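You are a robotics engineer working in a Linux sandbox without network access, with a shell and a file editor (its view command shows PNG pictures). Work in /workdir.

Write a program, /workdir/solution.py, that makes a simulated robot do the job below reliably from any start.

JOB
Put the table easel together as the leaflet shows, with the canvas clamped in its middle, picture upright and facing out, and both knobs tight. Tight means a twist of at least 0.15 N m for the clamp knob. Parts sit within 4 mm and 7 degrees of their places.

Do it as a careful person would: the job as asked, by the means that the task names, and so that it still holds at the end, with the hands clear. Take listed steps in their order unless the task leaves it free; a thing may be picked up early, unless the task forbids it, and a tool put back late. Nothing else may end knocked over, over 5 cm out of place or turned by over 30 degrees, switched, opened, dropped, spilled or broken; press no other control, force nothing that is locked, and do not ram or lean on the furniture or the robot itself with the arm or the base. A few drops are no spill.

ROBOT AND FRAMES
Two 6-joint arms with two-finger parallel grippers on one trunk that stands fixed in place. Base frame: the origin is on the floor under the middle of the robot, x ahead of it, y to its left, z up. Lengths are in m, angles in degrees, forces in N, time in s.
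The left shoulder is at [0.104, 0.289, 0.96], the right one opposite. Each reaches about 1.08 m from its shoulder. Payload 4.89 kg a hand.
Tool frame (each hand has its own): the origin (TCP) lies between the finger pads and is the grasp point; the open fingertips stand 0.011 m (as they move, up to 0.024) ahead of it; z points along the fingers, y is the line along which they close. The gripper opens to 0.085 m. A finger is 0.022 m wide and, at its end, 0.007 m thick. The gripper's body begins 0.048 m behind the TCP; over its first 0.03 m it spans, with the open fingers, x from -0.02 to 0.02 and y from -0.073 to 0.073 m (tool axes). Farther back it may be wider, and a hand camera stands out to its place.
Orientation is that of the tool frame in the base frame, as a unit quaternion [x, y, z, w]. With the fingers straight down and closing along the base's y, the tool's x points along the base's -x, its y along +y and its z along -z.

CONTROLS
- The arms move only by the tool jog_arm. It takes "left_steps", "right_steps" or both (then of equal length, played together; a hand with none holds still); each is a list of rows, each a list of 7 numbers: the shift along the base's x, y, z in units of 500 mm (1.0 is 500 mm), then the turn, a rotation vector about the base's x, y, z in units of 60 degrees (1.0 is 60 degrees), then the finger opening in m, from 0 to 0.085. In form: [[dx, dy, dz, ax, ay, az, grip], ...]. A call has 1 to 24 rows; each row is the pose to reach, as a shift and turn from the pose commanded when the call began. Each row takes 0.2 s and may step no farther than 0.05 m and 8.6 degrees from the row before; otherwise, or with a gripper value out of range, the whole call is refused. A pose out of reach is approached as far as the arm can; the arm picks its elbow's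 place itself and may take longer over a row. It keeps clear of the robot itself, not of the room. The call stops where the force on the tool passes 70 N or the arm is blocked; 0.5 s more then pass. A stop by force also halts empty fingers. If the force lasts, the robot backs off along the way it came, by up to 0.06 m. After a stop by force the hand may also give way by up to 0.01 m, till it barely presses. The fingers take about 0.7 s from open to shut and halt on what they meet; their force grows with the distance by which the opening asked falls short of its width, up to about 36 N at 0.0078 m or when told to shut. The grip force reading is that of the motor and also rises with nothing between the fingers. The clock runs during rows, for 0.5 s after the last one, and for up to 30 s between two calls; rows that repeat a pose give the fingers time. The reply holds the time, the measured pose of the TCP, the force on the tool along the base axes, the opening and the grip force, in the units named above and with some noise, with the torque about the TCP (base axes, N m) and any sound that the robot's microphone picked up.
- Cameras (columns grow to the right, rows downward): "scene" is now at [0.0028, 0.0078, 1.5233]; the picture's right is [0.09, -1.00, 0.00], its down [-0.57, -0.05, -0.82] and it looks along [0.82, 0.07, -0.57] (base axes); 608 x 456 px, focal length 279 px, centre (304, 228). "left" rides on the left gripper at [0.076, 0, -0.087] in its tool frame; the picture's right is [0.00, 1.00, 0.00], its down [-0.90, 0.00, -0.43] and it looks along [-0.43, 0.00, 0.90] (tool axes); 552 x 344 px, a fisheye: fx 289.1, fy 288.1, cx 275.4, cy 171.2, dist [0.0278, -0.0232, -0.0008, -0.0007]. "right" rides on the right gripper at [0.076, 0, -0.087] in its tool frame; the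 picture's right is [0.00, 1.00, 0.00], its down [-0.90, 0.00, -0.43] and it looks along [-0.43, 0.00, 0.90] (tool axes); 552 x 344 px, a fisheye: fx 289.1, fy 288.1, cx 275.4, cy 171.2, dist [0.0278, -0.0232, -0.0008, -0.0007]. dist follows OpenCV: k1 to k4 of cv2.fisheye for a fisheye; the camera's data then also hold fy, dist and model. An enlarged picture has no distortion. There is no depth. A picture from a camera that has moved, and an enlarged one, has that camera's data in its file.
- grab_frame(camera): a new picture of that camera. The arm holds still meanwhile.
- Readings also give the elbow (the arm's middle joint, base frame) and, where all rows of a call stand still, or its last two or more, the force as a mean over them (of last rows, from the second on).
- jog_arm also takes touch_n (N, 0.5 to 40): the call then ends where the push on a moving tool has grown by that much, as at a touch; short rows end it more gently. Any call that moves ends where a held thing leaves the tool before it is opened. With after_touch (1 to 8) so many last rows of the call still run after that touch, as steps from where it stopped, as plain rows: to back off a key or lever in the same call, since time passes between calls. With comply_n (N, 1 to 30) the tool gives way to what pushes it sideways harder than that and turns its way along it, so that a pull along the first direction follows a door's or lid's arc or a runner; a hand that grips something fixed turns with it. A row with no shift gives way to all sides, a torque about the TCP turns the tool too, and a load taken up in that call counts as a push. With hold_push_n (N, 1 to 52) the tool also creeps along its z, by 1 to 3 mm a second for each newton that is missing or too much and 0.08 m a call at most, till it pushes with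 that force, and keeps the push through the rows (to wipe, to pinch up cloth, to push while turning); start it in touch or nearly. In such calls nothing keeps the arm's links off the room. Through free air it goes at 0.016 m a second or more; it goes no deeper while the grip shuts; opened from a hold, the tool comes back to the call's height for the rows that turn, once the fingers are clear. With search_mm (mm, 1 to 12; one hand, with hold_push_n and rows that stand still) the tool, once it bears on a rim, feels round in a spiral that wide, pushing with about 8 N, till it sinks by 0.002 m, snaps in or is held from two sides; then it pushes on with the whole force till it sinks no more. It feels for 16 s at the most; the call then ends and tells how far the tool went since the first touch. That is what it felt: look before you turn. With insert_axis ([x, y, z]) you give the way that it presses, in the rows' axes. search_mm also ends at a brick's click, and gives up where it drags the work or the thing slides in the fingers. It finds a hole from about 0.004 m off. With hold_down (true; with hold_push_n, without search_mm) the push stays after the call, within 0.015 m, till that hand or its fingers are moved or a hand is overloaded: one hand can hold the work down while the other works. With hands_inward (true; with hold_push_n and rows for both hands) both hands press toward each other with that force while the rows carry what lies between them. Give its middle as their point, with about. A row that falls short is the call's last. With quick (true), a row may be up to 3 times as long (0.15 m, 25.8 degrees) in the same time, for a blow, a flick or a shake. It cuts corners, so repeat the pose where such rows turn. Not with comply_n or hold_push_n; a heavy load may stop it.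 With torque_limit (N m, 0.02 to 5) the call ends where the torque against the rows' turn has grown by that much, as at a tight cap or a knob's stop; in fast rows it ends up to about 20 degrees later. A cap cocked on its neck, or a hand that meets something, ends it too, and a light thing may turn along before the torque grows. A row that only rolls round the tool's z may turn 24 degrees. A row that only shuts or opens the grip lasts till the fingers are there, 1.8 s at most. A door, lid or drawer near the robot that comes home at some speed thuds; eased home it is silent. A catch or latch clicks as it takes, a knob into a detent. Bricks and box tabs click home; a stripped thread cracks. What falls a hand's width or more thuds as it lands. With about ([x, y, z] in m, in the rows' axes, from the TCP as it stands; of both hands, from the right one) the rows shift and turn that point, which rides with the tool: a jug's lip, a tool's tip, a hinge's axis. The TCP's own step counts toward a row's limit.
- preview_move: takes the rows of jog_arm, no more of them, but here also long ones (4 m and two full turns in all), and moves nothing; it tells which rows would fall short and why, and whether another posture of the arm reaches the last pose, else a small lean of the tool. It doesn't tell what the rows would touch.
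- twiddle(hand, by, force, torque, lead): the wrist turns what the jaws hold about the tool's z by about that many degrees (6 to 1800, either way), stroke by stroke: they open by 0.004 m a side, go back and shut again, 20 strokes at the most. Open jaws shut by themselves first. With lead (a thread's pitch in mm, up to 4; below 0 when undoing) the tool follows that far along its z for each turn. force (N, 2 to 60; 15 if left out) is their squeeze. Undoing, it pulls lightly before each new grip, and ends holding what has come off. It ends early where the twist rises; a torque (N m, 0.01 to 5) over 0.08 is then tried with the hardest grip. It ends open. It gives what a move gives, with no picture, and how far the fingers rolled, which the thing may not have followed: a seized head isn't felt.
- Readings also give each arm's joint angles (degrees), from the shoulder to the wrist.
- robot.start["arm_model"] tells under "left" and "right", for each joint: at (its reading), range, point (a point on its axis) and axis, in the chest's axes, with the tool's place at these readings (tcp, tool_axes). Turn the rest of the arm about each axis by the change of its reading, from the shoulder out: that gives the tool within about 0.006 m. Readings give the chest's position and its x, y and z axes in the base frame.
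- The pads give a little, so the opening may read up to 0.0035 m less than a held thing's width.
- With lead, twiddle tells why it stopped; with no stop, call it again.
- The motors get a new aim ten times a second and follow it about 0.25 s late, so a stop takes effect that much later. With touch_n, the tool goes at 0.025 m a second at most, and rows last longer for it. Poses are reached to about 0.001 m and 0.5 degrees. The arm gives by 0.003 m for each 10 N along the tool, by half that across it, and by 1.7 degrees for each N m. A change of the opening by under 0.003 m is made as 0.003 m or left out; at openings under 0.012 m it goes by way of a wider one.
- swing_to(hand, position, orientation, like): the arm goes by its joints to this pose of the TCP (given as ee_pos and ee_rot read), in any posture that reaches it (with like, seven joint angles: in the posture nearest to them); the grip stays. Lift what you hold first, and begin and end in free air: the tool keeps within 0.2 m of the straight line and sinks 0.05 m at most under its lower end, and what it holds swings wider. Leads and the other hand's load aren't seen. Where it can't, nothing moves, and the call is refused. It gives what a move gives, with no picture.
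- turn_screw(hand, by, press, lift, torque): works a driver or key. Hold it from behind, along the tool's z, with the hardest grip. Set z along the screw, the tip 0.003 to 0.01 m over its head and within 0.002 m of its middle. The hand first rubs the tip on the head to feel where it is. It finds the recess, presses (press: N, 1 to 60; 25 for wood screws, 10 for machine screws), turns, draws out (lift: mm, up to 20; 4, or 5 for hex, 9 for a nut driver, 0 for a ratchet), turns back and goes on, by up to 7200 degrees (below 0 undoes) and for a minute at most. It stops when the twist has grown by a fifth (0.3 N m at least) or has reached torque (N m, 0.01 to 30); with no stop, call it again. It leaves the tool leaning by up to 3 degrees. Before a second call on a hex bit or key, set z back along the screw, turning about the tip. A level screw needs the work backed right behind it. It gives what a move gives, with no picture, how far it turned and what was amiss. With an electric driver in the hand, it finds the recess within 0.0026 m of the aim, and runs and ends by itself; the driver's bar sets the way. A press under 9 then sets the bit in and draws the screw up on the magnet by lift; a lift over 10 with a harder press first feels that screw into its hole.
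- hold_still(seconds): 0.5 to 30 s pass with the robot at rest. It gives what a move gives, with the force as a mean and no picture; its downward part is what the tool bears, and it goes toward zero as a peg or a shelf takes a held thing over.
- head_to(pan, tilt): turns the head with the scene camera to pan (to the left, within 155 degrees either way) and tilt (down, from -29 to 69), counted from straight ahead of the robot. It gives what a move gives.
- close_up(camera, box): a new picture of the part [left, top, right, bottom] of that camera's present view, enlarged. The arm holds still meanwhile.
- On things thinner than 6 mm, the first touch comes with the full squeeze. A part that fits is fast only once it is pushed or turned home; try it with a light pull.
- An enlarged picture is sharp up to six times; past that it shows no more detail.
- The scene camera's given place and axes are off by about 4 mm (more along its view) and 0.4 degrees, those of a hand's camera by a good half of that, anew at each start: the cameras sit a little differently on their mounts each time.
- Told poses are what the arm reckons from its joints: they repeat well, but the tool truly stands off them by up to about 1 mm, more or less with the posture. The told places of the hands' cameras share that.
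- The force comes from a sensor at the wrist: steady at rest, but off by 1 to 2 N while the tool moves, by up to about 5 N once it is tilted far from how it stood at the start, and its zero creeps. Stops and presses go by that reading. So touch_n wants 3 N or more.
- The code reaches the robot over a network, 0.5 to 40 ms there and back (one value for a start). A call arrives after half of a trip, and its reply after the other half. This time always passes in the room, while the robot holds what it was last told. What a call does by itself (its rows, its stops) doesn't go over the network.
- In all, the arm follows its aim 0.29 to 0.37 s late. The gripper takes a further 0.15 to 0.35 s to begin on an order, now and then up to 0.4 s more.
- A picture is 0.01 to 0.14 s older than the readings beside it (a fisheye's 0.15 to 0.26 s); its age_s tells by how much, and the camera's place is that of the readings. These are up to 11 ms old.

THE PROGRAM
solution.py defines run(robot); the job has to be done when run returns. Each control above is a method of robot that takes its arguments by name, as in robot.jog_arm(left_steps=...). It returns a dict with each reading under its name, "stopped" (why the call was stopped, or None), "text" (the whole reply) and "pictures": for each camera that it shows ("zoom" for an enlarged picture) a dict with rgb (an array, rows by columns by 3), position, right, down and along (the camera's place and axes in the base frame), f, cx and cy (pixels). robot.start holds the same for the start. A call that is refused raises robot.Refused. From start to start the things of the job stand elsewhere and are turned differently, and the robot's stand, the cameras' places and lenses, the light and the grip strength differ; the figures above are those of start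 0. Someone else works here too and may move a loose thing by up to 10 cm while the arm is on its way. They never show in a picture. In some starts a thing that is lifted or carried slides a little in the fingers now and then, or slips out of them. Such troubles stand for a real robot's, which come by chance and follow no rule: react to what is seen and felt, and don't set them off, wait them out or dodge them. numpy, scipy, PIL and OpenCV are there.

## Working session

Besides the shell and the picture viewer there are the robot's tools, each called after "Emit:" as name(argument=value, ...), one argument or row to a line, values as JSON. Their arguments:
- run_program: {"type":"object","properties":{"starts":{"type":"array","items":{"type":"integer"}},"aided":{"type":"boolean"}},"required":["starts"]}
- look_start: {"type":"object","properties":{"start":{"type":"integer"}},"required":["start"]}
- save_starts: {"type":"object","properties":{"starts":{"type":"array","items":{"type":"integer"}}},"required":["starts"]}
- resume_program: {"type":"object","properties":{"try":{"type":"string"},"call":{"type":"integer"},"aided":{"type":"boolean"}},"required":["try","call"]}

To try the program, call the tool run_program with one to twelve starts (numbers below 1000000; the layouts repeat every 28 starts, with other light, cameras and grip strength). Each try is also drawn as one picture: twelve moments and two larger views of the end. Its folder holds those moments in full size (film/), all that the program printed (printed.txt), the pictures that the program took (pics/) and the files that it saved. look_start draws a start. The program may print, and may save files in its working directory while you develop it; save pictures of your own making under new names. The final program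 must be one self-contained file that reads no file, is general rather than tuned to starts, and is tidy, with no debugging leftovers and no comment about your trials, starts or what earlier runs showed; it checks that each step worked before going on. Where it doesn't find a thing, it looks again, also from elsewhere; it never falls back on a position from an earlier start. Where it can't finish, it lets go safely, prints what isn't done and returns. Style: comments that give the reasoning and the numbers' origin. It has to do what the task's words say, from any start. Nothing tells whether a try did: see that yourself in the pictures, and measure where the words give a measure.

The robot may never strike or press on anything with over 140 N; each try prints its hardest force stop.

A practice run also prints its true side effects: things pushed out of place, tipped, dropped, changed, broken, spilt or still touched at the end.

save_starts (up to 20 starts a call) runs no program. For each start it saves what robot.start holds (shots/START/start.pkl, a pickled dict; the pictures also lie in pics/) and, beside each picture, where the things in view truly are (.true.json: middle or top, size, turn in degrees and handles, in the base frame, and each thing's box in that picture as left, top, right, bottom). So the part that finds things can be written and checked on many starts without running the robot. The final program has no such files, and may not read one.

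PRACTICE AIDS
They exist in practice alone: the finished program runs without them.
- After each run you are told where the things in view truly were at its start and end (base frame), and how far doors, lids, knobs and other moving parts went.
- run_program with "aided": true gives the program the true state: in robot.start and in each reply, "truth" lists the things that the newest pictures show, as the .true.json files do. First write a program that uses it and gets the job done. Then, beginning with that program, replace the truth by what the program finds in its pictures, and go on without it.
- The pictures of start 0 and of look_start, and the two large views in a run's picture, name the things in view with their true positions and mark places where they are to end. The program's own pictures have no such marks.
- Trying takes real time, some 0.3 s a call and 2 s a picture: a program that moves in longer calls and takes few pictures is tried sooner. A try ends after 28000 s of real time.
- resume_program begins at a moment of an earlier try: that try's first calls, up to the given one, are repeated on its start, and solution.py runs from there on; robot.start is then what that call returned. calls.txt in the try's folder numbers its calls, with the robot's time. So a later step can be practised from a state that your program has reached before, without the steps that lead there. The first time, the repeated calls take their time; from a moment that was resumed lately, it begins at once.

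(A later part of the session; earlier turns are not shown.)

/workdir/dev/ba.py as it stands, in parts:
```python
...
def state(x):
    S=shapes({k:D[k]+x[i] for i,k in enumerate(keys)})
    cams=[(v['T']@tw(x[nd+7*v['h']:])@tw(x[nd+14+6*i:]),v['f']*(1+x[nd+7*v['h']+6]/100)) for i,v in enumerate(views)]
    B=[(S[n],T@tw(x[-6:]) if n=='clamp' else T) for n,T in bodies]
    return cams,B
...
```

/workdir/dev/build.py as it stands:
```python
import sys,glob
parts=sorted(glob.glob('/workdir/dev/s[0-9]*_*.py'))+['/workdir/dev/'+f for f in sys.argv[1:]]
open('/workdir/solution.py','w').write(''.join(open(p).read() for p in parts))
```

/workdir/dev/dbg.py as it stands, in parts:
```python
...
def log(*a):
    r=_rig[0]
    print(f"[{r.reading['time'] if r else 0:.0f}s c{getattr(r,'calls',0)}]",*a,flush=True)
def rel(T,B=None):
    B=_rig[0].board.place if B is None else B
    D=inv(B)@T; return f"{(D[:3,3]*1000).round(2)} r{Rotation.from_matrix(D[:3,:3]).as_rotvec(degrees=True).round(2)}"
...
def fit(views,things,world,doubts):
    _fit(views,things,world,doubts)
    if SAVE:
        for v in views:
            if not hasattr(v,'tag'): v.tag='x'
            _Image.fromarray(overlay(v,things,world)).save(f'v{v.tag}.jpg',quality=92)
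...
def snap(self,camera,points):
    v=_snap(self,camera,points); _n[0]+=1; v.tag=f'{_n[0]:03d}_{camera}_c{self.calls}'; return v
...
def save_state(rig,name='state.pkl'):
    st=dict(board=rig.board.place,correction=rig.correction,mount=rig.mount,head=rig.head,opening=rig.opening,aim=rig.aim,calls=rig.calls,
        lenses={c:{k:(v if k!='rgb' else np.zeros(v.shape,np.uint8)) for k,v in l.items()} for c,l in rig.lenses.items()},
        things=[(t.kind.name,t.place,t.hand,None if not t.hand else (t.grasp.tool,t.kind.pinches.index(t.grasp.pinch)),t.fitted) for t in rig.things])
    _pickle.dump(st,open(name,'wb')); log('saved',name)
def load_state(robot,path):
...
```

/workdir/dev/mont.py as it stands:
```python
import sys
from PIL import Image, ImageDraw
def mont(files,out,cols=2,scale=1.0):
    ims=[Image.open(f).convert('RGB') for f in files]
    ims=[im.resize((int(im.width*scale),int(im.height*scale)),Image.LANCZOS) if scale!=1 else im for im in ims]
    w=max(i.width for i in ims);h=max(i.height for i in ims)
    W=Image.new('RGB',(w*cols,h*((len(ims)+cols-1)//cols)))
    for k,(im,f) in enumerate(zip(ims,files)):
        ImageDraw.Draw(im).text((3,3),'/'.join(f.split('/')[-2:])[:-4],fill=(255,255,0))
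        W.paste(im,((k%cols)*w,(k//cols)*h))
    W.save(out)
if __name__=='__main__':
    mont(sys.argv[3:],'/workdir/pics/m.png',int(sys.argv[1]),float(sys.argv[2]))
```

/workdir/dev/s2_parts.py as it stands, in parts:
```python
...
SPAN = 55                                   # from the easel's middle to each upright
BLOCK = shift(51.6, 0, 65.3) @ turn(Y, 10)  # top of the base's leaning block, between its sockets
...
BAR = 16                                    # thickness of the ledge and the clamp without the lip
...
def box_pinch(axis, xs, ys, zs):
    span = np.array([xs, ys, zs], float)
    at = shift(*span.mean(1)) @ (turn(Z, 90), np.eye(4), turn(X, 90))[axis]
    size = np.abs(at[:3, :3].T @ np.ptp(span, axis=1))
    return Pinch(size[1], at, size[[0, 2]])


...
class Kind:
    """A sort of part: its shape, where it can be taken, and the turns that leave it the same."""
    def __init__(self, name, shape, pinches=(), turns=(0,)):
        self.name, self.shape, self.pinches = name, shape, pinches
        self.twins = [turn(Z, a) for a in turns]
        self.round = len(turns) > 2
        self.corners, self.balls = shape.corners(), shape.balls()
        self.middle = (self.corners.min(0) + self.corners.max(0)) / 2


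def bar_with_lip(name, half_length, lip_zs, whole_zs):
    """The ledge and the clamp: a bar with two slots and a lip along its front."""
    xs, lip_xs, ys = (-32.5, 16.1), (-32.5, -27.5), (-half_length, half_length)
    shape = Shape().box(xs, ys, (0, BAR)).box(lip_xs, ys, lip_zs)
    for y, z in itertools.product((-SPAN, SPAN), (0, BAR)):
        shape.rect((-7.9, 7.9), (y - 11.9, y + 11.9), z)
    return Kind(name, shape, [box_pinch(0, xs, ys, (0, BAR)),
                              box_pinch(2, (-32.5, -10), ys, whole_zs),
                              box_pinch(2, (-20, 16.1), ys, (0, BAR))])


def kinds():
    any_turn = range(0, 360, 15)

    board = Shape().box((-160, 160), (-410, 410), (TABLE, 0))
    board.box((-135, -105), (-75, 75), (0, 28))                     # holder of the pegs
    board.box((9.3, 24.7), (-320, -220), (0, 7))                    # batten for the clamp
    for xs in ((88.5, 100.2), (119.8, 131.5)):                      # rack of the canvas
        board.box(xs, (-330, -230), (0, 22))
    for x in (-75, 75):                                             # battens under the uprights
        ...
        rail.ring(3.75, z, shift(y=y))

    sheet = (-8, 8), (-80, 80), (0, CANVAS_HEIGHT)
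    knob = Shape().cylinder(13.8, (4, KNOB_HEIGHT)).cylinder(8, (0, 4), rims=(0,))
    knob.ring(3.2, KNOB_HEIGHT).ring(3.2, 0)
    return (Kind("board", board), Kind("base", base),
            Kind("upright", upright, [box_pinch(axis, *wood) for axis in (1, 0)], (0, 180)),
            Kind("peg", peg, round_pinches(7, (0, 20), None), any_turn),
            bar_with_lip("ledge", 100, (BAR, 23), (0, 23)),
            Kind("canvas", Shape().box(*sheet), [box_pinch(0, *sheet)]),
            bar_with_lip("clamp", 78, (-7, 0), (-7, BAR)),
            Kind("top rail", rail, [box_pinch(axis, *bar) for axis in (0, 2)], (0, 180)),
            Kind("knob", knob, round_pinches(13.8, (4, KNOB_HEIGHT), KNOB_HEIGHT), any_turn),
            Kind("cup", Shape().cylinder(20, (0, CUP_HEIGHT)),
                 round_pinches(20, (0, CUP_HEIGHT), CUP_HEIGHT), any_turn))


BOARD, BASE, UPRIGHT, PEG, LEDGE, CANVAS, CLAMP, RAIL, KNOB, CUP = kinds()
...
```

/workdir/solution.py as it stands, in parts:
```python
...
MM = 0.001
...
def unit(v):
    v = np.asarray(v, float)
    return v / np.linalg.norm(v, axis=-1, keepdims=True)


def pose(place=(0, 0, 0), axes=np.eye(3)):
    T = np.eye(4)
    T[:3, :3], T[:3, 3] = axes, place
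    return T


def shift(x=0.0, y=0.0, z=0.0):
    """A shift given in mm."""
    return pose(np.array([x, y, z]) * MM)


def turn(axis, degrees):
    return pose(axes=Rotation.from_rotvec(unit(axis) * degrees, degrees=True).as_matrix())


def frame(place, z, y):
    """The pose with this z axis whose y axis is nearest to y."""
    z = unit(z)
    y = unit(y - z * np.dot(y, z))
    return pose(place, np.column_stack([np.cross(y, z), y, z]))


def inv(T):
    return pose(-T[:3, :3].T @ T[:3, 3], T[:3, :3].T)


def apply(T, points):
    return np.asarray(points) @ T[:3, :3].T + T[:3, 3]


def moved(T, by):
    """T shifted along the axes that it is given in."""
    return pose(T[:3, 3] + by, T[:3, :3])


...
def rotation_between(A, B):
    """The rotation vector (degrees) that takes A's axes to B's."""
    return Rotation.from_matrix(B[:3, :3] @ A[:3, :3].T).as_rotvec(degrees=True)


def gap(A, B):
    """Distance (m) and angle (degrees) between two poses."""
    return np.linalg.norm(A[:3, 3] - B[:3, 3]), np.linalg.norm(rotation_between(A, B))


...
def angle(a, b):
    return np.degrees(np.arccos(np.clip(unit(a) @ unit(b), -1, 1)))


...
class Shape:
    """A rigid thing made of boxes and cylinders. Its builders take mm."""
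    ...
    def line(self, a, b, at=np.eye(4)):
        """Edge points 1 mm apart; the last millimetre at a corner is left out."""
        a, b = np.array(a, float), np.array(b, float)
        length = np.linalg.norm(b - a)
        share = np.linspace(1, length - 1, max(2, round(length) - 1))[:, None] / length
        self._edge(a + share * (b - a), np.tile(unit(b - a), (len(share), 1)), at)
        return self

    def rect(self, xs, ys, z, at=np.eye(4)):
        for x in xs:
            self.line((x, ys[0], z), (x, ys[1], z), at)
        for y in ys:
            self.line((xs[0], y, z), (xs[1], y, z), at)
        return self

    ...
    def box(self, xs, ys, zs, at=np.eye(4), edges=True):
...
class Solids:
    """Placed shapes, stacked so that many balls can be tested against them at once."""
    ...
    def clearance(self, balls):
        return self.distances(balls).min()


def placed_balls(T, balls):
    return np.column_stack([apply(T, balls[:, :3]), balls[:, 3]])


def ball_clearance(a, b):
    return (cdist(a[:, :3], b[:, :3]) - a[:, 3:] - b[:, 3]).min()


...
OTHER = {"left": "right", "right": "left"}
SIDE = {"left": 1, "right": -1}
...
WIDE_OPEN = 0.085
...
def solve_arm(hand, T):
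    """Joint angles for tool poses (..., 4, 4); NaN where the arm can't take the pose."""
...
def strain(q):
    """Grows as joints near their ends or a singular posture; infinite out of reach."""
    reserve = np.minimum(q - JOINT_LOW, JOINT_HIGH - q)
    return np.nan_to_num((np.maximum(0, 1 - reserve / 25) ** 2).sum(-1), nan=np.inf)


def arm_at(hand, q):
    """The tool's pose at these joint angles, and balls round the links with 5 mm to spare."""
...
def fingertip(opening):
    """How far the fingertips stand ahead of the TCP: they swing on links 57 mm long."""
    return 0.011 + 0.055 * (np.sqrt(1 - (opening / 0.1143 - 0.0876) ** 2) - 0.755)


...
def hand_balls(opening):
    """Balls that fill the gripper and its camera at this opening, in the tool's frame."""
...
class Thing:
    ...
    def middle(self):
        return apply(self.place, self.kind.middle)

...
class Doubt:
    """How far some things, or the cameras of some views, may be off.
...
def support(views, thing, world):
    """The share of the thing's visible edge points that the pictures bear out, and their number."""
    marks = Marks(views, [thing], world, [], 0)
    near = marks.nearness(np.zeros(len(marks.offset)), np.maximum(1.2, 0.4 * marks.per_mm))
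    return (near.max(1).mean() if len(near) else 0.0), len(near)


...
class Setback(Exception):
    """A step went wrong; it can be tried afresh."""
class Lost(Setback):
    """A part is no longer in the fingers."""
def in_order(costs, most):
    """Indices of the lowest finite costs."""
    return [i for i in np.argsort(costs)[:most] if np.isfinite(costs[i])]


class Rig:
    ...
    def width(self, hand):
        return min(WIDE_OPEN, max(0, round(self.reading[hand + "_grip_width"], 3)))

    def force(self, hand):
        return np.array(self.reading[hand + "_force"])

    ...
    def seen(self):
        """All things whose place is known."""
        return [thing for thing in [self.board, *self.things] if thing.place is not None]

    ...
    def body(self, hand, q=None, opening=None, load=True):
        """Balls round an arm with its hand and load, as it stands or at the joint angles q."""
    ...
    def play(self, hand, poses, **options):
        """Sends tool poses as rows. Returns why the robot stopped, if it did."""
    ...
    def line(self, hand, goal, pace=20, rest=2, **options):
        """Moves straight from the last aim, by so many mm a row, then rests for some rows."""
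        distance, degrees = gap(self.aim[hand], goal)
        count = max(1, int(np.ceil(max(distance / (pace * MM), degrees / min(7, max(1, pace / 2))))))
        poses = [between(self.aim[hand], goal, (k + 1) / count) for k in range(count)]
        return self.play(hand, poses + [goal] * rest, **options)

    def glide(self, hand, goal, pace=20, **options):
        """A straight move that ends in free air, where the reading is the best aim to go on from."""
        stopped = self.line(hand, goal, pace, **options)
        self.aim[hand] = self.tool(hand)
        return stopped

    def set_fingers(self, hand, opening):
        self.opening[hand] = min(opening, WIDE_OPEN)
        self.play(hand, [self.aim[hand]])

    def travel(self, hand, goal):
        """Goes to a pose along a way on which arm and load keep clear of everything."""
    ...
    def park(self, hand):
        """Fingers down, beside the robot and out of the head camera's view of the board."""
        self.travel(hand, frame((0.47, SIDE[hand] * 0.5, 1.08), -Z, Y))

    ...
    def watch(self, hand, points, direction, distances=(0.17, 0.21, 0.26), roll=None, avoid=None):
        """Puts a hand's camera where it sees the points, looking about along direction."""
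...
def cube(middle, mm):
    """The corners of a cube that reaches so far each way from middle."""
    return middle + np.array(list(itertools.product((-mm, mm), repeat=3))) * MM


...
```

Emit:
run_program(
  starts=[18],
  aided=true,
)

```text
start 18: the program ran to its end; ended at 49 s after 25 calls; force stops 0; side effects: none; picture: runs/006_start18/film.png
truly, at the start (base frame, m): easel upright middle [0.885, 0.306, 0.757], turned -90.0 degrees; ledge peg middle [0.765, 0.151, 0.768], turned -90.0 degrees; easel upright middle [0.885, 0.246, 0.757], turned -90.0 degrees; ledge peg middle [0.765, 0.051, 0.768], turned -90.0 degrees; easel ledge middle [0.855, 0.377, 0.753], turned 0.0 degrees; painted canvas middle [0.995, -0.179, 0.807], turned -90.0 degrees; canvas clamp middle [0.85, -0.125, 0.75], turned -138.0 degrees; easel top rail middle [0.855, 0.466, 0.748], turned 0.0 degrees; rinsing cup middle [0.769, -0.291, 0.763], turned 63.0 degrees; clamp knob middle [0.96, -0.046, 0.75], turned -110.0 degrees; clamp knob middle [0.823, -0.232, 0.75], turned -15.0 degrees; manikin hand middle [0.855, -0.384, 0.764], turned -90.0 degrees; manikin waist middle [0.773, -0.479, 0.751], turned -90.0 degrees; manikin forearm middle [0.855, -0.449, 0.77], turned -90.0 degrees
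truly, at the end (base frame, m): easel upright middle [0.885, 0.306, 0.757], turned -90.0 degrees; ledge peg middle [0.765, 0.151, 0.768], turned -90.0 degrees; easel upright middle [0.885, 0.246, 0.757], turned -90.0 degrees; ledge peg middle [0.765, 0.051, 0.768], turned -90.0 degrees; easel ledge middle [0.855, 0.377, 0.753], turned 0.0 degrees; painted canvas middle [0.995, -0.179, 0.807], turned -90.0 degrees; canvas clamp middle [0.85, -0.125, 0.75], turned -138.0 degrees; easel top rail middle [0.855, 0.466, 0.748], turned 0.0 degrees; rinsing cup middle [0.769, -0.291, 0.763], turned 63.0 degrees; clamp knob middle [0.96, -0.046, 0.75], turned -110.0 degrees; clamp knob middle [0.823, -0.232, 0.75], turned -15.0 degrees; manikin waist middle [0.773, -0.479, 0.751], turned -90.0 degrees
[7s c6] board [887.93 102.6  740.52] r[ 0.23 -0.22 -0.05]
[49s c25] board [885.07 101.37 742.98] r[ 0.07 -0.05 -0.01]
[49s c25] scene [-0.2  -0.49 -2.94] r[-0.02  0.05 -0.11]
[49s c25] right [-0.49 -0.    5.28] r[-0.11 -0.01 -0.27]
[49s c25] left [-4.04 -1.37  4.44] r[0.18 0.19 0.18]
[49s c25] 002_left_c8 554 [0.6  0.   0.9  0.91 0.   0.   0.47 0.   0.91]
[49s c25] 003_left_c10 540 [0.82 0.75 0.88 0.9  0.   0.86 0.41 0.   0.  ]
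[49s c25] 004_left_c12 551 [0.88 0.87 0.   0.   0.79 0.74 0.   0.63 0.  ]
[49s c25] 005_left_c14 574 [0.81 0.82 0.84 0.   0.78 0.91 0.   0.   0.  ]
[49s c25] 006_right_c17 516 [0.78 0.87 0.92 0.94 0.   0.   0.5  0.   0.  ]
[49s c25] 007_right_c19 518 [0.84 0.9  0.95 0.9  0.77 0.89 0.66 0.   0.  ]
[49s c25] 008_right_c21 526 [0.87 0.87 0.   0.   0.   0.   0.   0.6  0.  ]
[49s c25] 009_right_c23 555 [0.88 0.91 0.   0.   0.   0.   0.   0.76 0.  ]
[49s c25] 010_scene_c25 1217 [0.79 0.87 0.9  0.9  0.83 0.8  0.65 0.69 0.  ]
[49s c25] saved state.pkl
[49s c25] {'jog_arm': 29.916549682617188, 'head_to': 0.8730273246765137, 'hold_still': 0.7381138801574707, 'grab_frame': 1.0823559761047363, 'close_up': 12.977607250213623} 63.629408836364746 17.528016186
```

```bash
cd /workdir/dev; R=../runs/006_start18; python3 - <<'EOF'
from PIL import Image
R='/workdir/runs/006_start18/'
import glob
a=Image.open(glob.glob(R+'v002*')[0]); b=Image.open(R+'pics/003_zoom.png') 
c=Image.open('/workdir/runs/005_start0/ledge2.png').crop((40,150,200,310)).resize((552,552),Image.LANCZOS)
W=Image.new('RGB',(552*3,552)); W.paste(a,(0,0)); W.paste(b,(552,0)); W.paste(c,(1104,0)); W.save('/workdir/pics/m.png')
EOF
```

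```text
Traceback (most recent call last):
  File "<stdin>", line 4, in <module>
FileNotFoundError: [Errno 2] No such file or directory: '/workdir/runs/006_start18/pics/003_zoom.png'
```

View /workdir/pics/m.png

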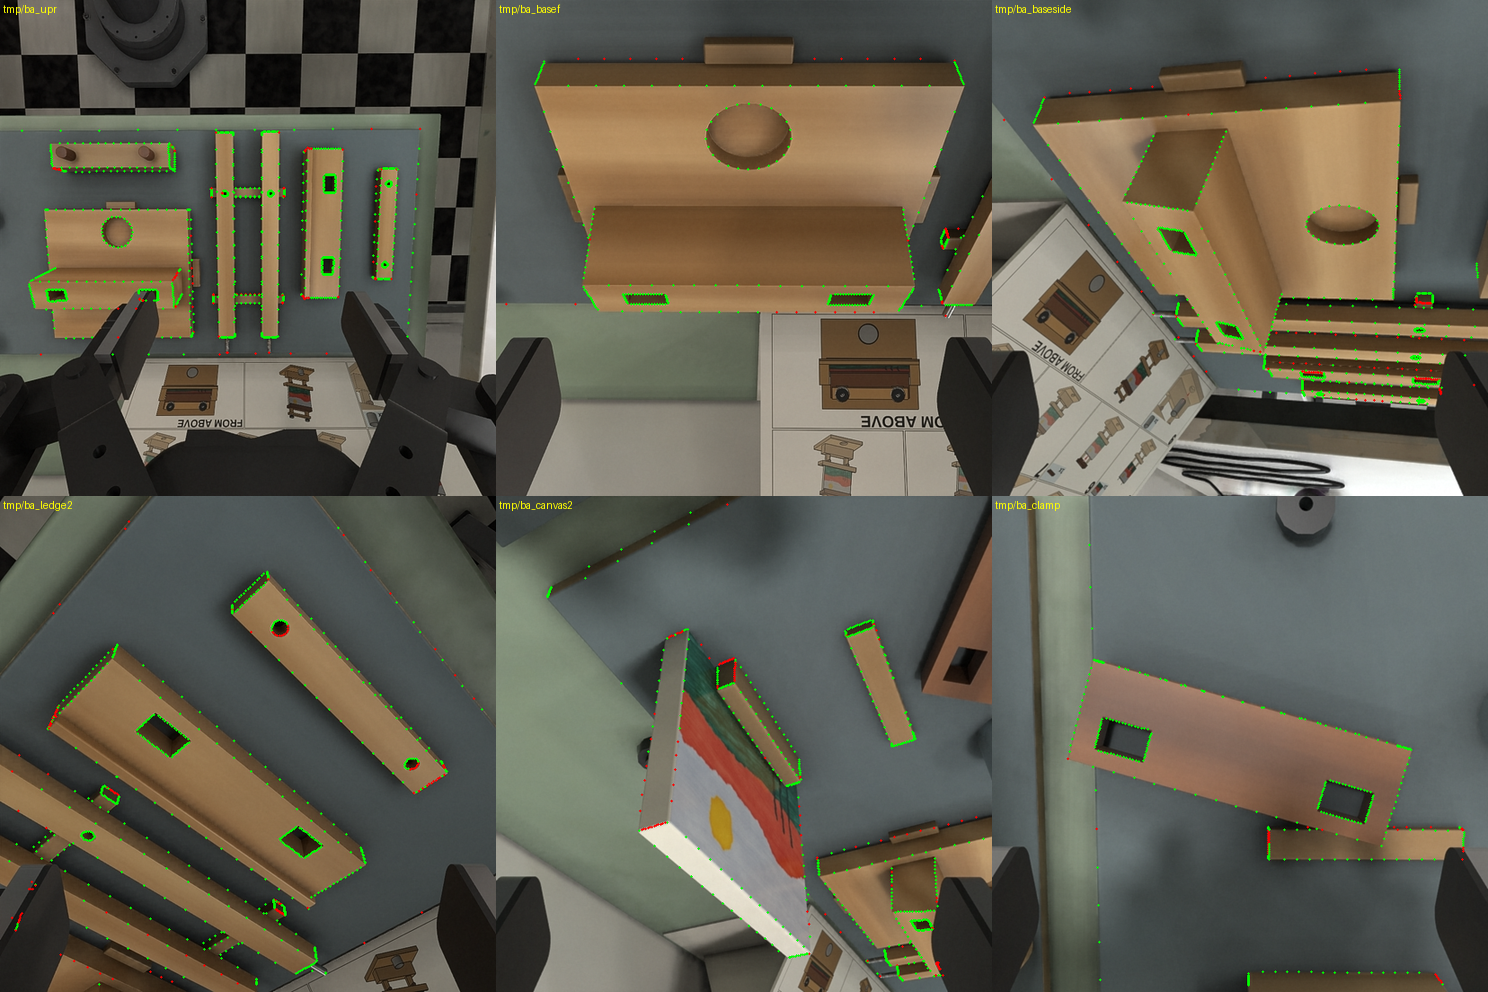

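```bash
cd /workdir/dev; rm -f ../pics/m.png; sed -i "s|^    mont(sys.argv\[3:\]|    import os; os.system('rm -f /workdir/pics/m.png'); mont(sys.argv[3:]|" mont.py; ls ../runs/006_start18/pics | tr '\n' ' '; python3 - <<'EOF'
from PIL import Image
R='/workdir/runs/006_start18/'
import glob
a=Image.open(glob.glob(R+'v002*')[0])
b=Image.open('/workdir/runs/004_start0/rail.png').crop((160,300,270,410)).resize((552,552),Image.LANCZOS)
c=Image.open('/workdir/runs/005_start0/ledge2.png').crop((40,150,200,310)).resize((552,552),Image.LANCZOS)
W=Image.new('RGB',(552*3,552)); W.paste(a,(0,0)); W.paste(b,(552,0)); W.paste(c,(1104,0)); W.save('/workdir/pics/m.png')
EOF
```

```text
000_left.json 000_left.png 000_right.json 000_right.png 000_scene.json 000_scene.png 006_scene.json 006_scene.png 007_zoom.json 007_zoom.png 009_zoom.json 009_zoom.png 012_zoom.json 012_zoom.png 015_zoom.json 015_zoom.png 017_zoom.json 017_zoom.png 022_zoom.json 022_zoom.png 024_zoom.json 024_zoom.png 027_zoom.json 027_zoom.png 029_zoom.json 029_zoom.png 032_zoom.json 032_zoom.png 
```

View /workdir/pics/m.png

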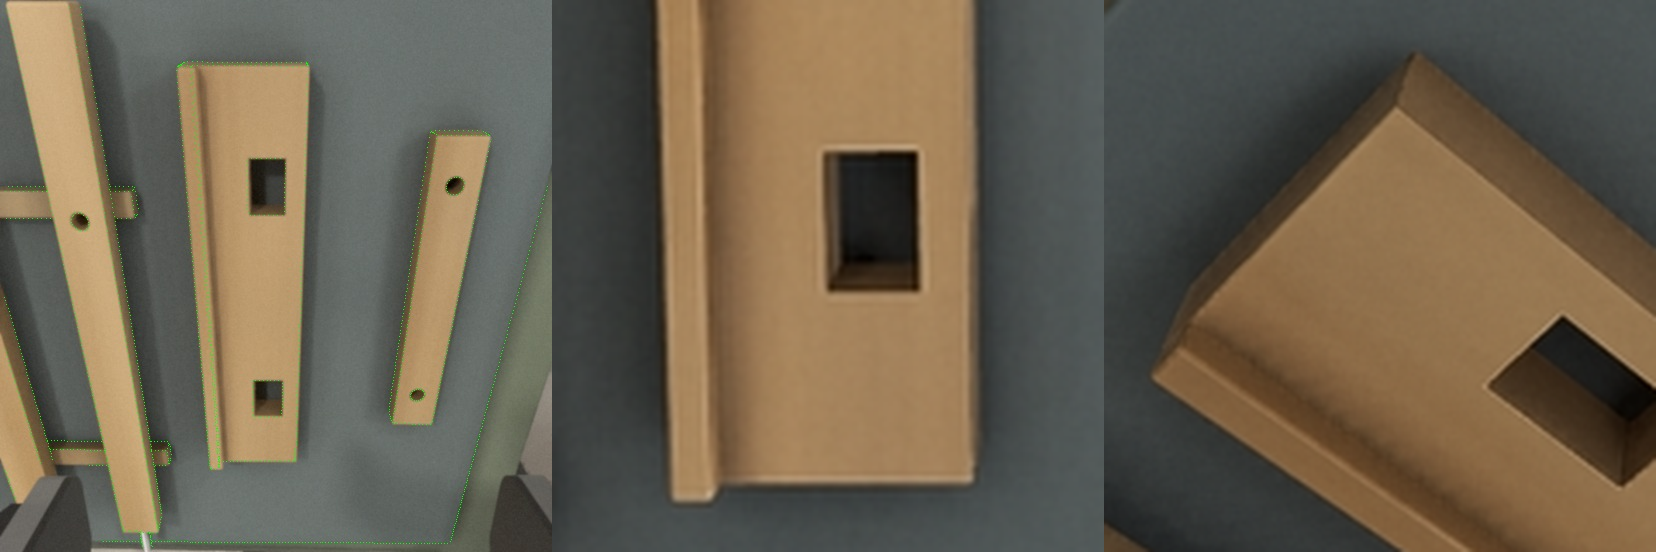

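```bash
cd /workdir/dev; python3 - <<'EOF'
s=open('s2_parts.py').read()
a=s.index('def bar_with_lip'); b=s.index('def kinds')
s=s[:a]+'''def bar_with_lip(name, half_length, plain, lipped, lip):
    """The ledge and the clamp: a bar with two slots and a lip along its front.

    plain, lipped and lip are the heights of its two faces and of the lip's edge.
    """
    front, inner, back, ys = -32.5, -25.7, 16.1, (-half_length, half_length)
    shape = Shape().box((front, back), ys, (0, BAR), edges=False)
    shape.box((front, inner), ys, sorted((plain, lip)), edges=False)
    profile = [(front, plain), (back, plain), (back, lipped), (inner, lipped), (inner, lip),
               (front, lip)]
    for (x, z), (next_x, next_z) in zip(profile, profile[1:] + profile[:1]):
        shape.line((x, ys[0], z), (x, ys[1], z))
        for y in ys:
            shape.line((x, y, z), (next_x, y, next_z))
    for y, z in itertools.product((-SPAN, SPAN), (0, BAR)):
        shape.rect((-7.9, 7.9), (y - 11.9, y + 11.9), z)
    return Kind(name, shape, [box_pinch(0, (front, back), ys, (0, BAR)),
                              box_pinch(2, (front, inner), ys, sorted((plain, lip))),
                              box_pinch(2, (inner + 3, back), ys, (0, BAR))])


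'''+s[b:]
s=s.replace('bar_with_lip("ledge", 100, (BAR, 23), (0, 23))','bar_with_lip("ledge", 100, 0, BAR, 23)').replace('bar_with_lip("clamp", 78, (-7, 0), (-7, BAR))','bar_with_lip("clamp", 78, BAR, 0, -7)')
s=s.replace('''        self.middle = (self.corners.min(0) + self.corners.max(0)) / 2
''','''        self.middle = (self.corners.min(0) + self.corners.max(0)) / 2
        self.solids = Solids([(shape, np.eye(4))])
''')
open('s2_parts.py','w').write(s)
EOF
cat > s7_handle.py <<'EOF'
# ---------------------------------------------------------------------------
# Taking parts up and passing them from hand to hand
#
# The easel is too far away for a hand to come at it from above, so the flat
# parts must be held from the front, by faces on which they lie. The hands pass
# each part on until one has it in a grasp that suits its place.
# ---------------------------------------------------------------------------

PLAY = 14 * MM          # how much wider than a part the fingers open round it
STANDOFFS = (0, 0.015, 0.03, 0.05)      # places on a hand's straight way in, m from the grasp


class Grasp:
    """A pinch, and the tool's pose in the part's frame."""

    def __init__(self, pinch, tool, cost=0.0):
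        self.pinch, self.tool, self.cost = pinch, tool, cost

    def opening(self):
        return round(min(WIDE_OPEN, self.pinch.width + PLAY), 3)

    def balls(self, standoffs=(0,), opening=None):
        """The open hand, in the part's frame."""
        return np.vstack([placed_balls(self.tool @ pose(-standoff * Z),
                                       hand_balls(opening or self.opening()))
                          for standoff in standoffs])

    def turned(self, twin):
        """The same grasp on a part that is turned into itself."""
        return Grasp(self.pinch, twin @ self.tool, self.cost)


def grasp_at(pinch, spot, approach, closing, bite, cost=0.0):
    """The grasp whose fingertips reach bite mm past spot (mm), coming along approach."""
    tool = frame(np.array(spot) * MM, approach, closing)
    return Grasp(pinch, tool @ pose((bite * MM - fingertip(pinch.width)) * Z), cost)


@functools.lru_cache(maxsize=None)
def all_grasps(kind):
    """Grasps all over a kind of part, the surest first."""
    grasps, reach = [], np.linalg.norm(kind.corners - kind.middle, axis=1).max()
    for pinch in kind.pinches:
        tip, half = fingertip(pinch.width), pinch.size / 2
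        face = np.array(list(itertools.product(np.arange(-half[0] + MM, half[0], 2 * MM), (0,),
                                               np.arange(-half[1] + MM, half[1], 2 * MM))))
        inset = np.maximum(half - 7 * MM, 0)
        spots = [np.linspace(-h, h, 1 + 2 * round(h / (15 * MM))) if h > 7.5 * MM else (0,)
                 for h in inset]
        centre = apply(inv(pinch.at), kind.middle)
        for x, z, lean, bite in itertools.product(*spots, range(0, 360, 15), (4, 8, 13)):
            tool = pose((x, 0, z)) @ turn(Y, lean) @ pose((bite * MM - tip) * Z)
            local = apply(inv(tool), face)
            touched = face[(np.abs(local[:, 0]) < 11 * MM) & (local[:, 2] < tip)
                           & (local[:, 2] > tip - 36 * MM)]
            # A wide patch of contact near the part's middle holds it best against turning.
            patch = np.linalg.norm(touched - touched.mean(0), axis=1).mean()
            lever = np.hypot(*(touched.mean(0) - centre)[::2])
            depth = tip - apply(inv(tool), touched.mean(0))[2]
            cost = (0.2 * reach + 0.5 * lever) / (4 * patch) + 4 * MM / depth
            for roll in (0, 180):
                grasp = Grasp(pinch, pinch.at @ tool @ turn(Z, roll), cost)
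                shut = grasp.balls(opening=round(pinch.width, 4) + 4 * MM)
                if kind.solids.clearance(shut) > 1.5 * MM:
                    grasps.append(grasp)
    return sorted(grasps, key=lambda grasp: grasp.cost)


def side_by_side(one, other):
    """Whether two hands can hold a part at once, and each come and go."""
    return (angle(one.tool[:3, 2], other.tool[:3, 2]) > 55
            and ball_clearance(one.balls(), other.balls(STANDOFFS)) > 3 * MM
            and ball_clearance(one.balls(STANDOFFS), other.balls()) > 3 * MM)


def meeting(rig, part, grasps, count=6000):
    """Where to hold a part for both hands to have it by these grasps, or None.

    That is low over the front of the board, so that a part that slips stays on the table.
    """
    places = np.tile(np.eye(4), (count, 1, 1))
    places[:, :3, :3] = Rotation.random(count, random_state=rig.random).as_matrix()
    spots = rig.random.uniform((-0.11, -0.3, 0.09), (-0.02, 0.05, 0.22), (count, 3))
    places[:, :3, 3] = apply(rig.board.place, spots) - places[:, :3, :3] @ part.kind.middle
    joints = {hand: solve_arm(hand, places @ grasp.tool) for hand, grasp in grasps.items()}
    costs = 10 * spots[:, 2] + (1 - places[:, 2, 2])
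    for hand, grasp in grasps.items():
        costs += strain(joints[hand]) + strain(solve_arm(hand, places @ grasp.tool @ shift(z=-50)))
    solids = rig.solids(but=[part])
    for i in in_order(costs, 150):
        links = [arm_at(hand, joints[hand][i])[1] for hand in grasps]
        hands = [placed_balls(places[i], grasp.balls((0, 0.05))) for grasp in grasps.values()]
        if (solids.clearance(np.vstack([*links, *hands, placed_balls(places[i], part.kind.balls)]))
                > 25 * MM and ball_clearance(links[0], np.vstack([links[1], hands[1]])) > 25 * MM
                and ball_clearance(links[1], hands[0]) > 25 * MM):
            return places[i]
    return None


def relay(rig, part, hand, grasp, wanted, passes):
    """The first of so many passes that bring a held part into a wanted grasp: (grasp, place)."""
    taker = OTHER[hand]
    tries = 0
    for option in wanted[taker] if passes == 1 else all_grasps(part.kind)[:2500]:
        if not side_by_side(grasp, option):
            continue
        if passes == 1 or relay(rig, part, taker, option, wanted, passes - 1):
            place = meeting(rig, part, {hand: grasp, taker: option})
            if place is not None:
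                return option, place
        tries += 1
        if tries > (10 if passes == 1 else 150):
            break
    return None


def ways_in(rig, part, hand, grasp, solids):
    """Room that the hand has at a grasp on a lying part, and the direction to come in from."""
    tool = part.place @ grasp.tool
    ways = [unit(Z - share * tool[:3, 2]) for share in (0, 1, 100)]
    for way in ways:
        tools = [moved(tool, way * standoff) for standoff in STANDOFFS] + [moved(tool, 0.04 * Z)]
        joints = solve_arm(hand, np.array(tools))
        if np.isnan(joints).any():
            continue
        fingers = np.vstack([placed_balls(T, hand_balls(opening)) for T, opening in
                             [(T, grasp.opening()) for T in tools] + [(tool, grasp.pinch.width)]])
        room = solids.clearance(fingers)
        own = placed_balls(inv(part.place), fingers[:len(fingers) * 4 // 6])
        if (room > 1.5 * MM and part.kind.solids.clearance(own) > 1.5 * MM
                and solids.clearance(arm_at(hand, joints[0])[1]) > 5 * MM):
            return room, way
    return None


def pick_options(rig, part, hand, grasps, most):
    """The best of these grasps that the hand can take where the part lies: (cost, grasp, way)."""
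    if not grasps:
        return []
    tools = part.place @ np.array([grasp.tool for grasp in grasps])
    costs = strain(solve_arm(hand, tools)) + [grasp.cost for grasp in grasps]
    # No finger can get under a part, and no hand can come up from below.
    costs[(np.abs(tools[:, 2, 1]) > 0.6) | (tools[:, 2, 2] > 0.05)] = np.inf
    solids, options = rig.solids(but=[part]), []
    for i in in_order(costs + 0.5 * tools[:, 2, 2], 2500):
        if solids.clearance(placed_balls(part.place, grasps[i].balls())) > 1.5 * MM:
            found = ways_in(rig, part, hand, grasps[i], solids)
            if found:
                cramped = max(0, 1 - found[0] / (4 * MM))
                options.append((costs[i] + 0.5 * tools[i, 2, 2] + cramped, grasps[i], found[1]))
                if len(options) == most:
                    break
    return sorted(options, key=lambda option: option[0])


def choose_pick(rig, part, wanted):
    """Hand, grasp and way in for taking the part up, with as few passes to follow as can be."""
    direct = [(option, hand) for hand in SIDE
              for option in pick_options(rig, part, hand, wanted[hand], 5)]
    if direct:
        (_, grasp, way), hand = min(direct, key=lambda choice: choice[0][0])
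        return hand, grasp, way
    options = {hand: pick_options(rig, part, hand, all_grasps(part.kind), 40) for hand in SIDE}
    for passes in (1, 2, 3):
        for hand in SIDE:
            if wanted[OTHER[hand] if passes % 2 else hand]:
                for _, grasp, way in options[hand][:40 if passes == 1 else 4]:
                    if relay(rig, part, hand, grasp, wanted, passes):
                        return hand, grasp, way
    return None


def take(rig, hand, part, grasp):
    """Shuts the fingers on the part and checks by their opening that they have it."""
    rig.set_fingers(hand, 0)
    if not -4.5 * MM < rig.width(hand) - grasp.pinch.width < 6 * MM:
        rig.set_fingers(hand, grasp.opening())
        return False
    # The pads square the part up and centre it; only its place along them is as it was seen.
    error = inv(grasp.tool) @ inv(part.place) @ rig.tool(hand)
    slide = pose(error[:3, 3] * (1, 0, 1)) @ turn(Y, rotation_between(np.eye(4), error)[1])
    part.hand, part.grasp = hand, Grasp(grasp.pinch, grasp.tool @ slide)
    return True


def see_lying(rig, hand, part, near, mm):
    """Fits a part that lies on the table to a picture from the hand. False if it isn't there."""
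    corners = part.corners()
    view = rig.snap(hand, np.clip(np.vstack([corners + 0.012, corners - 0.012]),
                                  near - 0.11, near + 0.11))
    before = part.place
    reach = np.linalg.norm(part.kind.corners - part.kind.middle, axis=1).max()
    fit([view], [part], rig.seen(), [Doubt([part], (mm, mm, 0.7), (0.5, 0.5, mm * MM / reach * 40))])
    share, count = support([view], part, rig.seen())
    if share < 0.45 or count < 20:
        part.place = before
        return False
    return True


def pick_up(rig, part, wanted):
    choice = choose_pick(rig, part, wanted)
    if not choice:
        raise Setback(f"no grasp for the {part.kind.name}")
    hand, grasp, way = choice
    rig.park(OTHER[hand]) if crowded(rig, hand, part.place @ grasp.tool) else None
    rig.set_fingers(hand, grasp.opening())
    rig.travel(hand, moved(part.place @ grasp.tool, way * STANDOFFS[-1]))
    spot = (part.place @ grasp.tool)[:3, 3]
    if not see_lying(rig, hand, part, spot, 3):
        raise Lost(part)
    rig.glide(hand, moved(part.place @ grasp.tool, way * STANDOFFS[2]))
    if rig.glide(hand, part.place @ grasp.tool, 3, touch_n=5) or not take(rig, hand, part, grasp):
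        rig.glide(hand, moved(rig.tool(hand), way * STANDOFFS[-1]))
        raise Lost(part)
    rig.glide(hand, moved(rig.tool(hand), 0.04 * Z), 5)


def crowded(rig, hand, tool):
    """Whether the other arm stands near where this one is to go."""
    return ball_clearance(rig.body(hand, solve_arm(hand, tool)), rig.body(OTHER[hand])) < 0.08


def held_doubt(rig, part, mm, degrees):
    """A held part can slide along the pads and turn between them, and hardly otherwise."""
    pads = rig.tool(part.hand) @ pose((fingertip(part.grasp.pinch.width) - 10 * MM) * Z)
    return Doubt([part], (mm, 0.7, mm), (0.7, degrees, 0.7), pads)


def see_held(rig, part, views, mates=(), doubts=()):
    """Fits a held part, and the things that it is to meet, to the views."""
    things, world = [part, *mates], rig.seen()
    start = [(member, member.place) for member in things + views]
    results = []
    for mm, degrees in ((2, 2), (7, 9)):
        for member, place in start:
            member.place = place
        for doubt in doubts:
            doubt.step = np.zeros(6)
        fit(views, things, world, [*doubts[:1], held_doubt(rig, part, mm, degrees), *doubts[1:]])
        results.append((support(views, part, world)[0], [member.place for member, _ in start]))
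        if results[-1][0] > 0.7:
            break
    share, places = max(results, key=lambda result: result[0])
    for (member, _), place in zip(start, places):
        member.place = place
    part.grasp = Grasp(part.grasp.pinch, inv(part.place) @ rig.tool(part.hand))
    return share


def hand_over(rig, part, grasp, place):
    giver, taker = part.hand, OTHER[part.hand]
    if crowded(rig, giver, place @ part.grasp.tool):
        rig.park(taker)
    rig.travel(giver, place @ part.grasp.tool)
    rig.set_fingers(taker, grasp.opening())
    rig.travel(taker, part.place @ grasp.tool @ pose(-STANDOFFS[-1] * Z))
    views = [rig.snap(hand, np.vstack([part.corners(), cube(part.middle(), 25)]))
             for hand in (taker, giver)]
    see_held(rig, part, views, doubts=[Doubt(views[1:], 0.5, 0.1)])
    rig.glide(taker, part.place @ grasp.tool @ pose(-STANDOFFS[-1] * Z), rest=0)
    given = part.grasp
    if rig.glide(taker, part.place @ grasp.tool, 3, touch_n=5) or not take(rig, taker, part, grasp):
        rig.glide(taker, rig.tool(taker) @ pose(-STANDOFFS[-1] * Z))
        raise Setback(f"the {taker} hand didn't get the {part.kind.name}")
    rig.set_fingers(giver, given.opening())
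    rig.glide(giver, rig.aim[giver] @ pose(-STANDOFFS[-1] * Z), 10)


def suits(grasp, wanted):
    """Whether a grasp is near enough to one of those wanted."""
    gaps = (gap(grasp.tool, other.tool) for other in wanted)
    return any(distance < 6 * MM and degrees < 9 for distance, degrees in gaps)


def fetch(rig, part, wanted):
    """Brings the part into one of the grasps that are wanted for either hand."""
    if not part.hand:
        pick_up(rig, part, wanted)
    for _ in range(5):
        if suits(part.grasp, wanted[part.hand]):
            return
        steps = (relay(rig, part, part.hand, part.grasp, wanted, passes) for passes in (1, 2, 3)
                 if wanted[OTHER[part.hand] if passes % 2 else part.hand])
        step = next(filter(None, steps), None)
        if step:
            hand_over(rig, part, *step)
    raise Setback(f"the {part.kind.name} can't be brought into a useful grasp")


EOF
cat > t2.py <<'EOF'
def usable(rig, part, seat, entries, grasps, hands=("left",)):
    solids = rig.solids(but=[part]); wanted={h:[] for h in SIDE}
    for hand in hands:
        for g in grasps:
            tools=np.array([seat@e@g.tool for e in entries]); q=solve_arm(hand,tools)
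            c=strain(q).max()
            room=min(solids.clearance(np.vstack([placed_balls(T,hand_balls(round(g.pinch.width+0.006,3))),arm_at(hand,qq)[1]])) for T,qq in zip(tools,q)) if np.isfinite(c) else -1
            log('final',hand,g.cost,c,round(room*1000,1),q[0],q[-1])
            if room>0.5*MM: wanted[hand].append(Grasp(g.pinch,g.tool,g.cost+c))
        wanted[hand]=sorted([g.turned(t) for g in wanted[hand] for t in part.kind.twins],key=lambda g:g.cost)
    return wanted
def run(robot):
    t=_time.time(); rig=load_state(robot,'/workdir/runs/006_start18/state.pkl')
    base=rig.things[0]
    for part,y in ((rig.things[1],-SPAN),(rig.things[2],SPAN)):
        mouth=lambda: base.place@BLOCK@shift(y=y)
        wanted=usable(rig,part,mouth(),[shift(z=-40),shift(z=30)],[grasp_at(UPRIGHT.pinches[0],(0,0,115),X,Y,10.5)])
        fetch(rig,part,wanted); log('picked',rig.width('left'),rel(part.grasp.tool,np.eye(4)))
        rig.travel('left',mouth()@shift(z=25)@part.grasp.tool)
        rig.glide('left',mouth()@shift(z=8)@part.grasp.tool)
        spot=apply(mouth(),(0,0,0.012))
        rig.watch('right',cube(apply(mouth(),(0,0,0.003)),1)*1+apply(pose(axes=mouth()[:3,:3]),cube(0*Z,1)*(9,13,0)),(0.6,0.6,-0.55))
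        for k in range(3):
            views=[rig.snap('right',cube(spot,35)),rig.snap('left',apply(part.place,cube(0.075*Z,1)*(8,25,45)))]
            s=see_held(rig,part,views,[base],[Doubt(views[:1],1,0.1),Doubt(views[1:],0.5,0.1)])
            log('hover',round(s,2),support(views,base,rig.seen()),rel(part.place,mouth()),'grasp',rel(part.grasp.tool,np.eye(4)))
            goal=mouth()@shift(z=4)
            rig.line('left',goal@inv(part.place)@rig.aim['left'],3)
            log('after',rel(part.place,mouth()))
        F0=rig.force('left')
        for z in (2,0,-2,-5,-10,-20,-30,-34,-38,-42,-46):
            now=(inv(mouth())@rig.aim['left']@inv(part.grasp.tool))[2,3]/MM
            st=rig.line('left',moved(rig.aim['left'],mouth()[:3,2]*(z-now)*MM),1,touch_n=12)
            log(z,rel(part.place,mouth()),(rig.force('left')-F0)@mouth()[:3,:3],rig.reading['left_ft_torque'])
            if st: break
        save_state(rig,f'state{y}.pkl')
        rig.play('left',[rig.aim['left']]*8,hold_push_n=30,insert_axis=(-mouth()[:3,2]).tolist(),search_mm=3); log(rig.reading['text'][-700:])
        log(z,rel(part.place,mouth()),(rig.force('left')-F0)@mouth()[:3,:3])
        rig.aim['left']=rig.tool('left'); part.hand=None; rig.set_fingers('left',0.036)
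        rig.glide('left',rig.tool('left')@shift(z=-50))
        views=[rig.snap('right',cube(spot,60)),rig.snap('scene',part.corners())]
        fit(views,[base,part],rig.seen(),[Doubt(views[:1],1,0.1),Doubt(views[1:],0.5,0.05),Doubt([part],(0.5,0.5,3),(1,1,1),mouth())])
        log('seated',rel(part.place,mouth()),support(views,part,rig.seen()))
    save_state(rig); log(rig.spent,_time.time()-t,_time.process_time())
EOF
python3 build.py dbg.py t2.py; cd ..; python3 -c "
import solution as s,time
for k in (s.UPRIGHT,s.PEG,s.LEDGE,s.CANVAS,s.RAIL,s.KNOB,s.CUP):
    t=time.time(); g=s.all_grasps(k); print(k.name,len(g),g[0].cost,g[len(g)//2].cost,g[-1].cost,time.time()-t)
"; tail -3 runs/006_start18/calls.txt
```

```text
upright 3624 1.0302263803530882 2.4415590066379336 6.283077288293127 2.915553331375122
peg 1728 0.7661449489329744 0.9584526412406668 1.4584526412406684 0.784273624420166
ledge 3952 0.7309796143393898 1.9320843130444834 6.423244984107689 4.602240562438965
canvas 6072 0.8358843297535312 1.5523305608901998 3.9379045785494142 8.529338598251343
top rail 2556 0.6499783214489898 1.4103833728527544 3.6788497163043874 1.5498125553131104
knob 1872 0.506508928264602 0.9045085477668604 1.4045085477668613 0.8880825042724609
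cup 5328 0.41679724711658084 0.9453438587037466 2.037601313105466 2.260446786880493
23 45.1 s close_up
24 49.4 s jog_arm
25 49.5 s close_up
```

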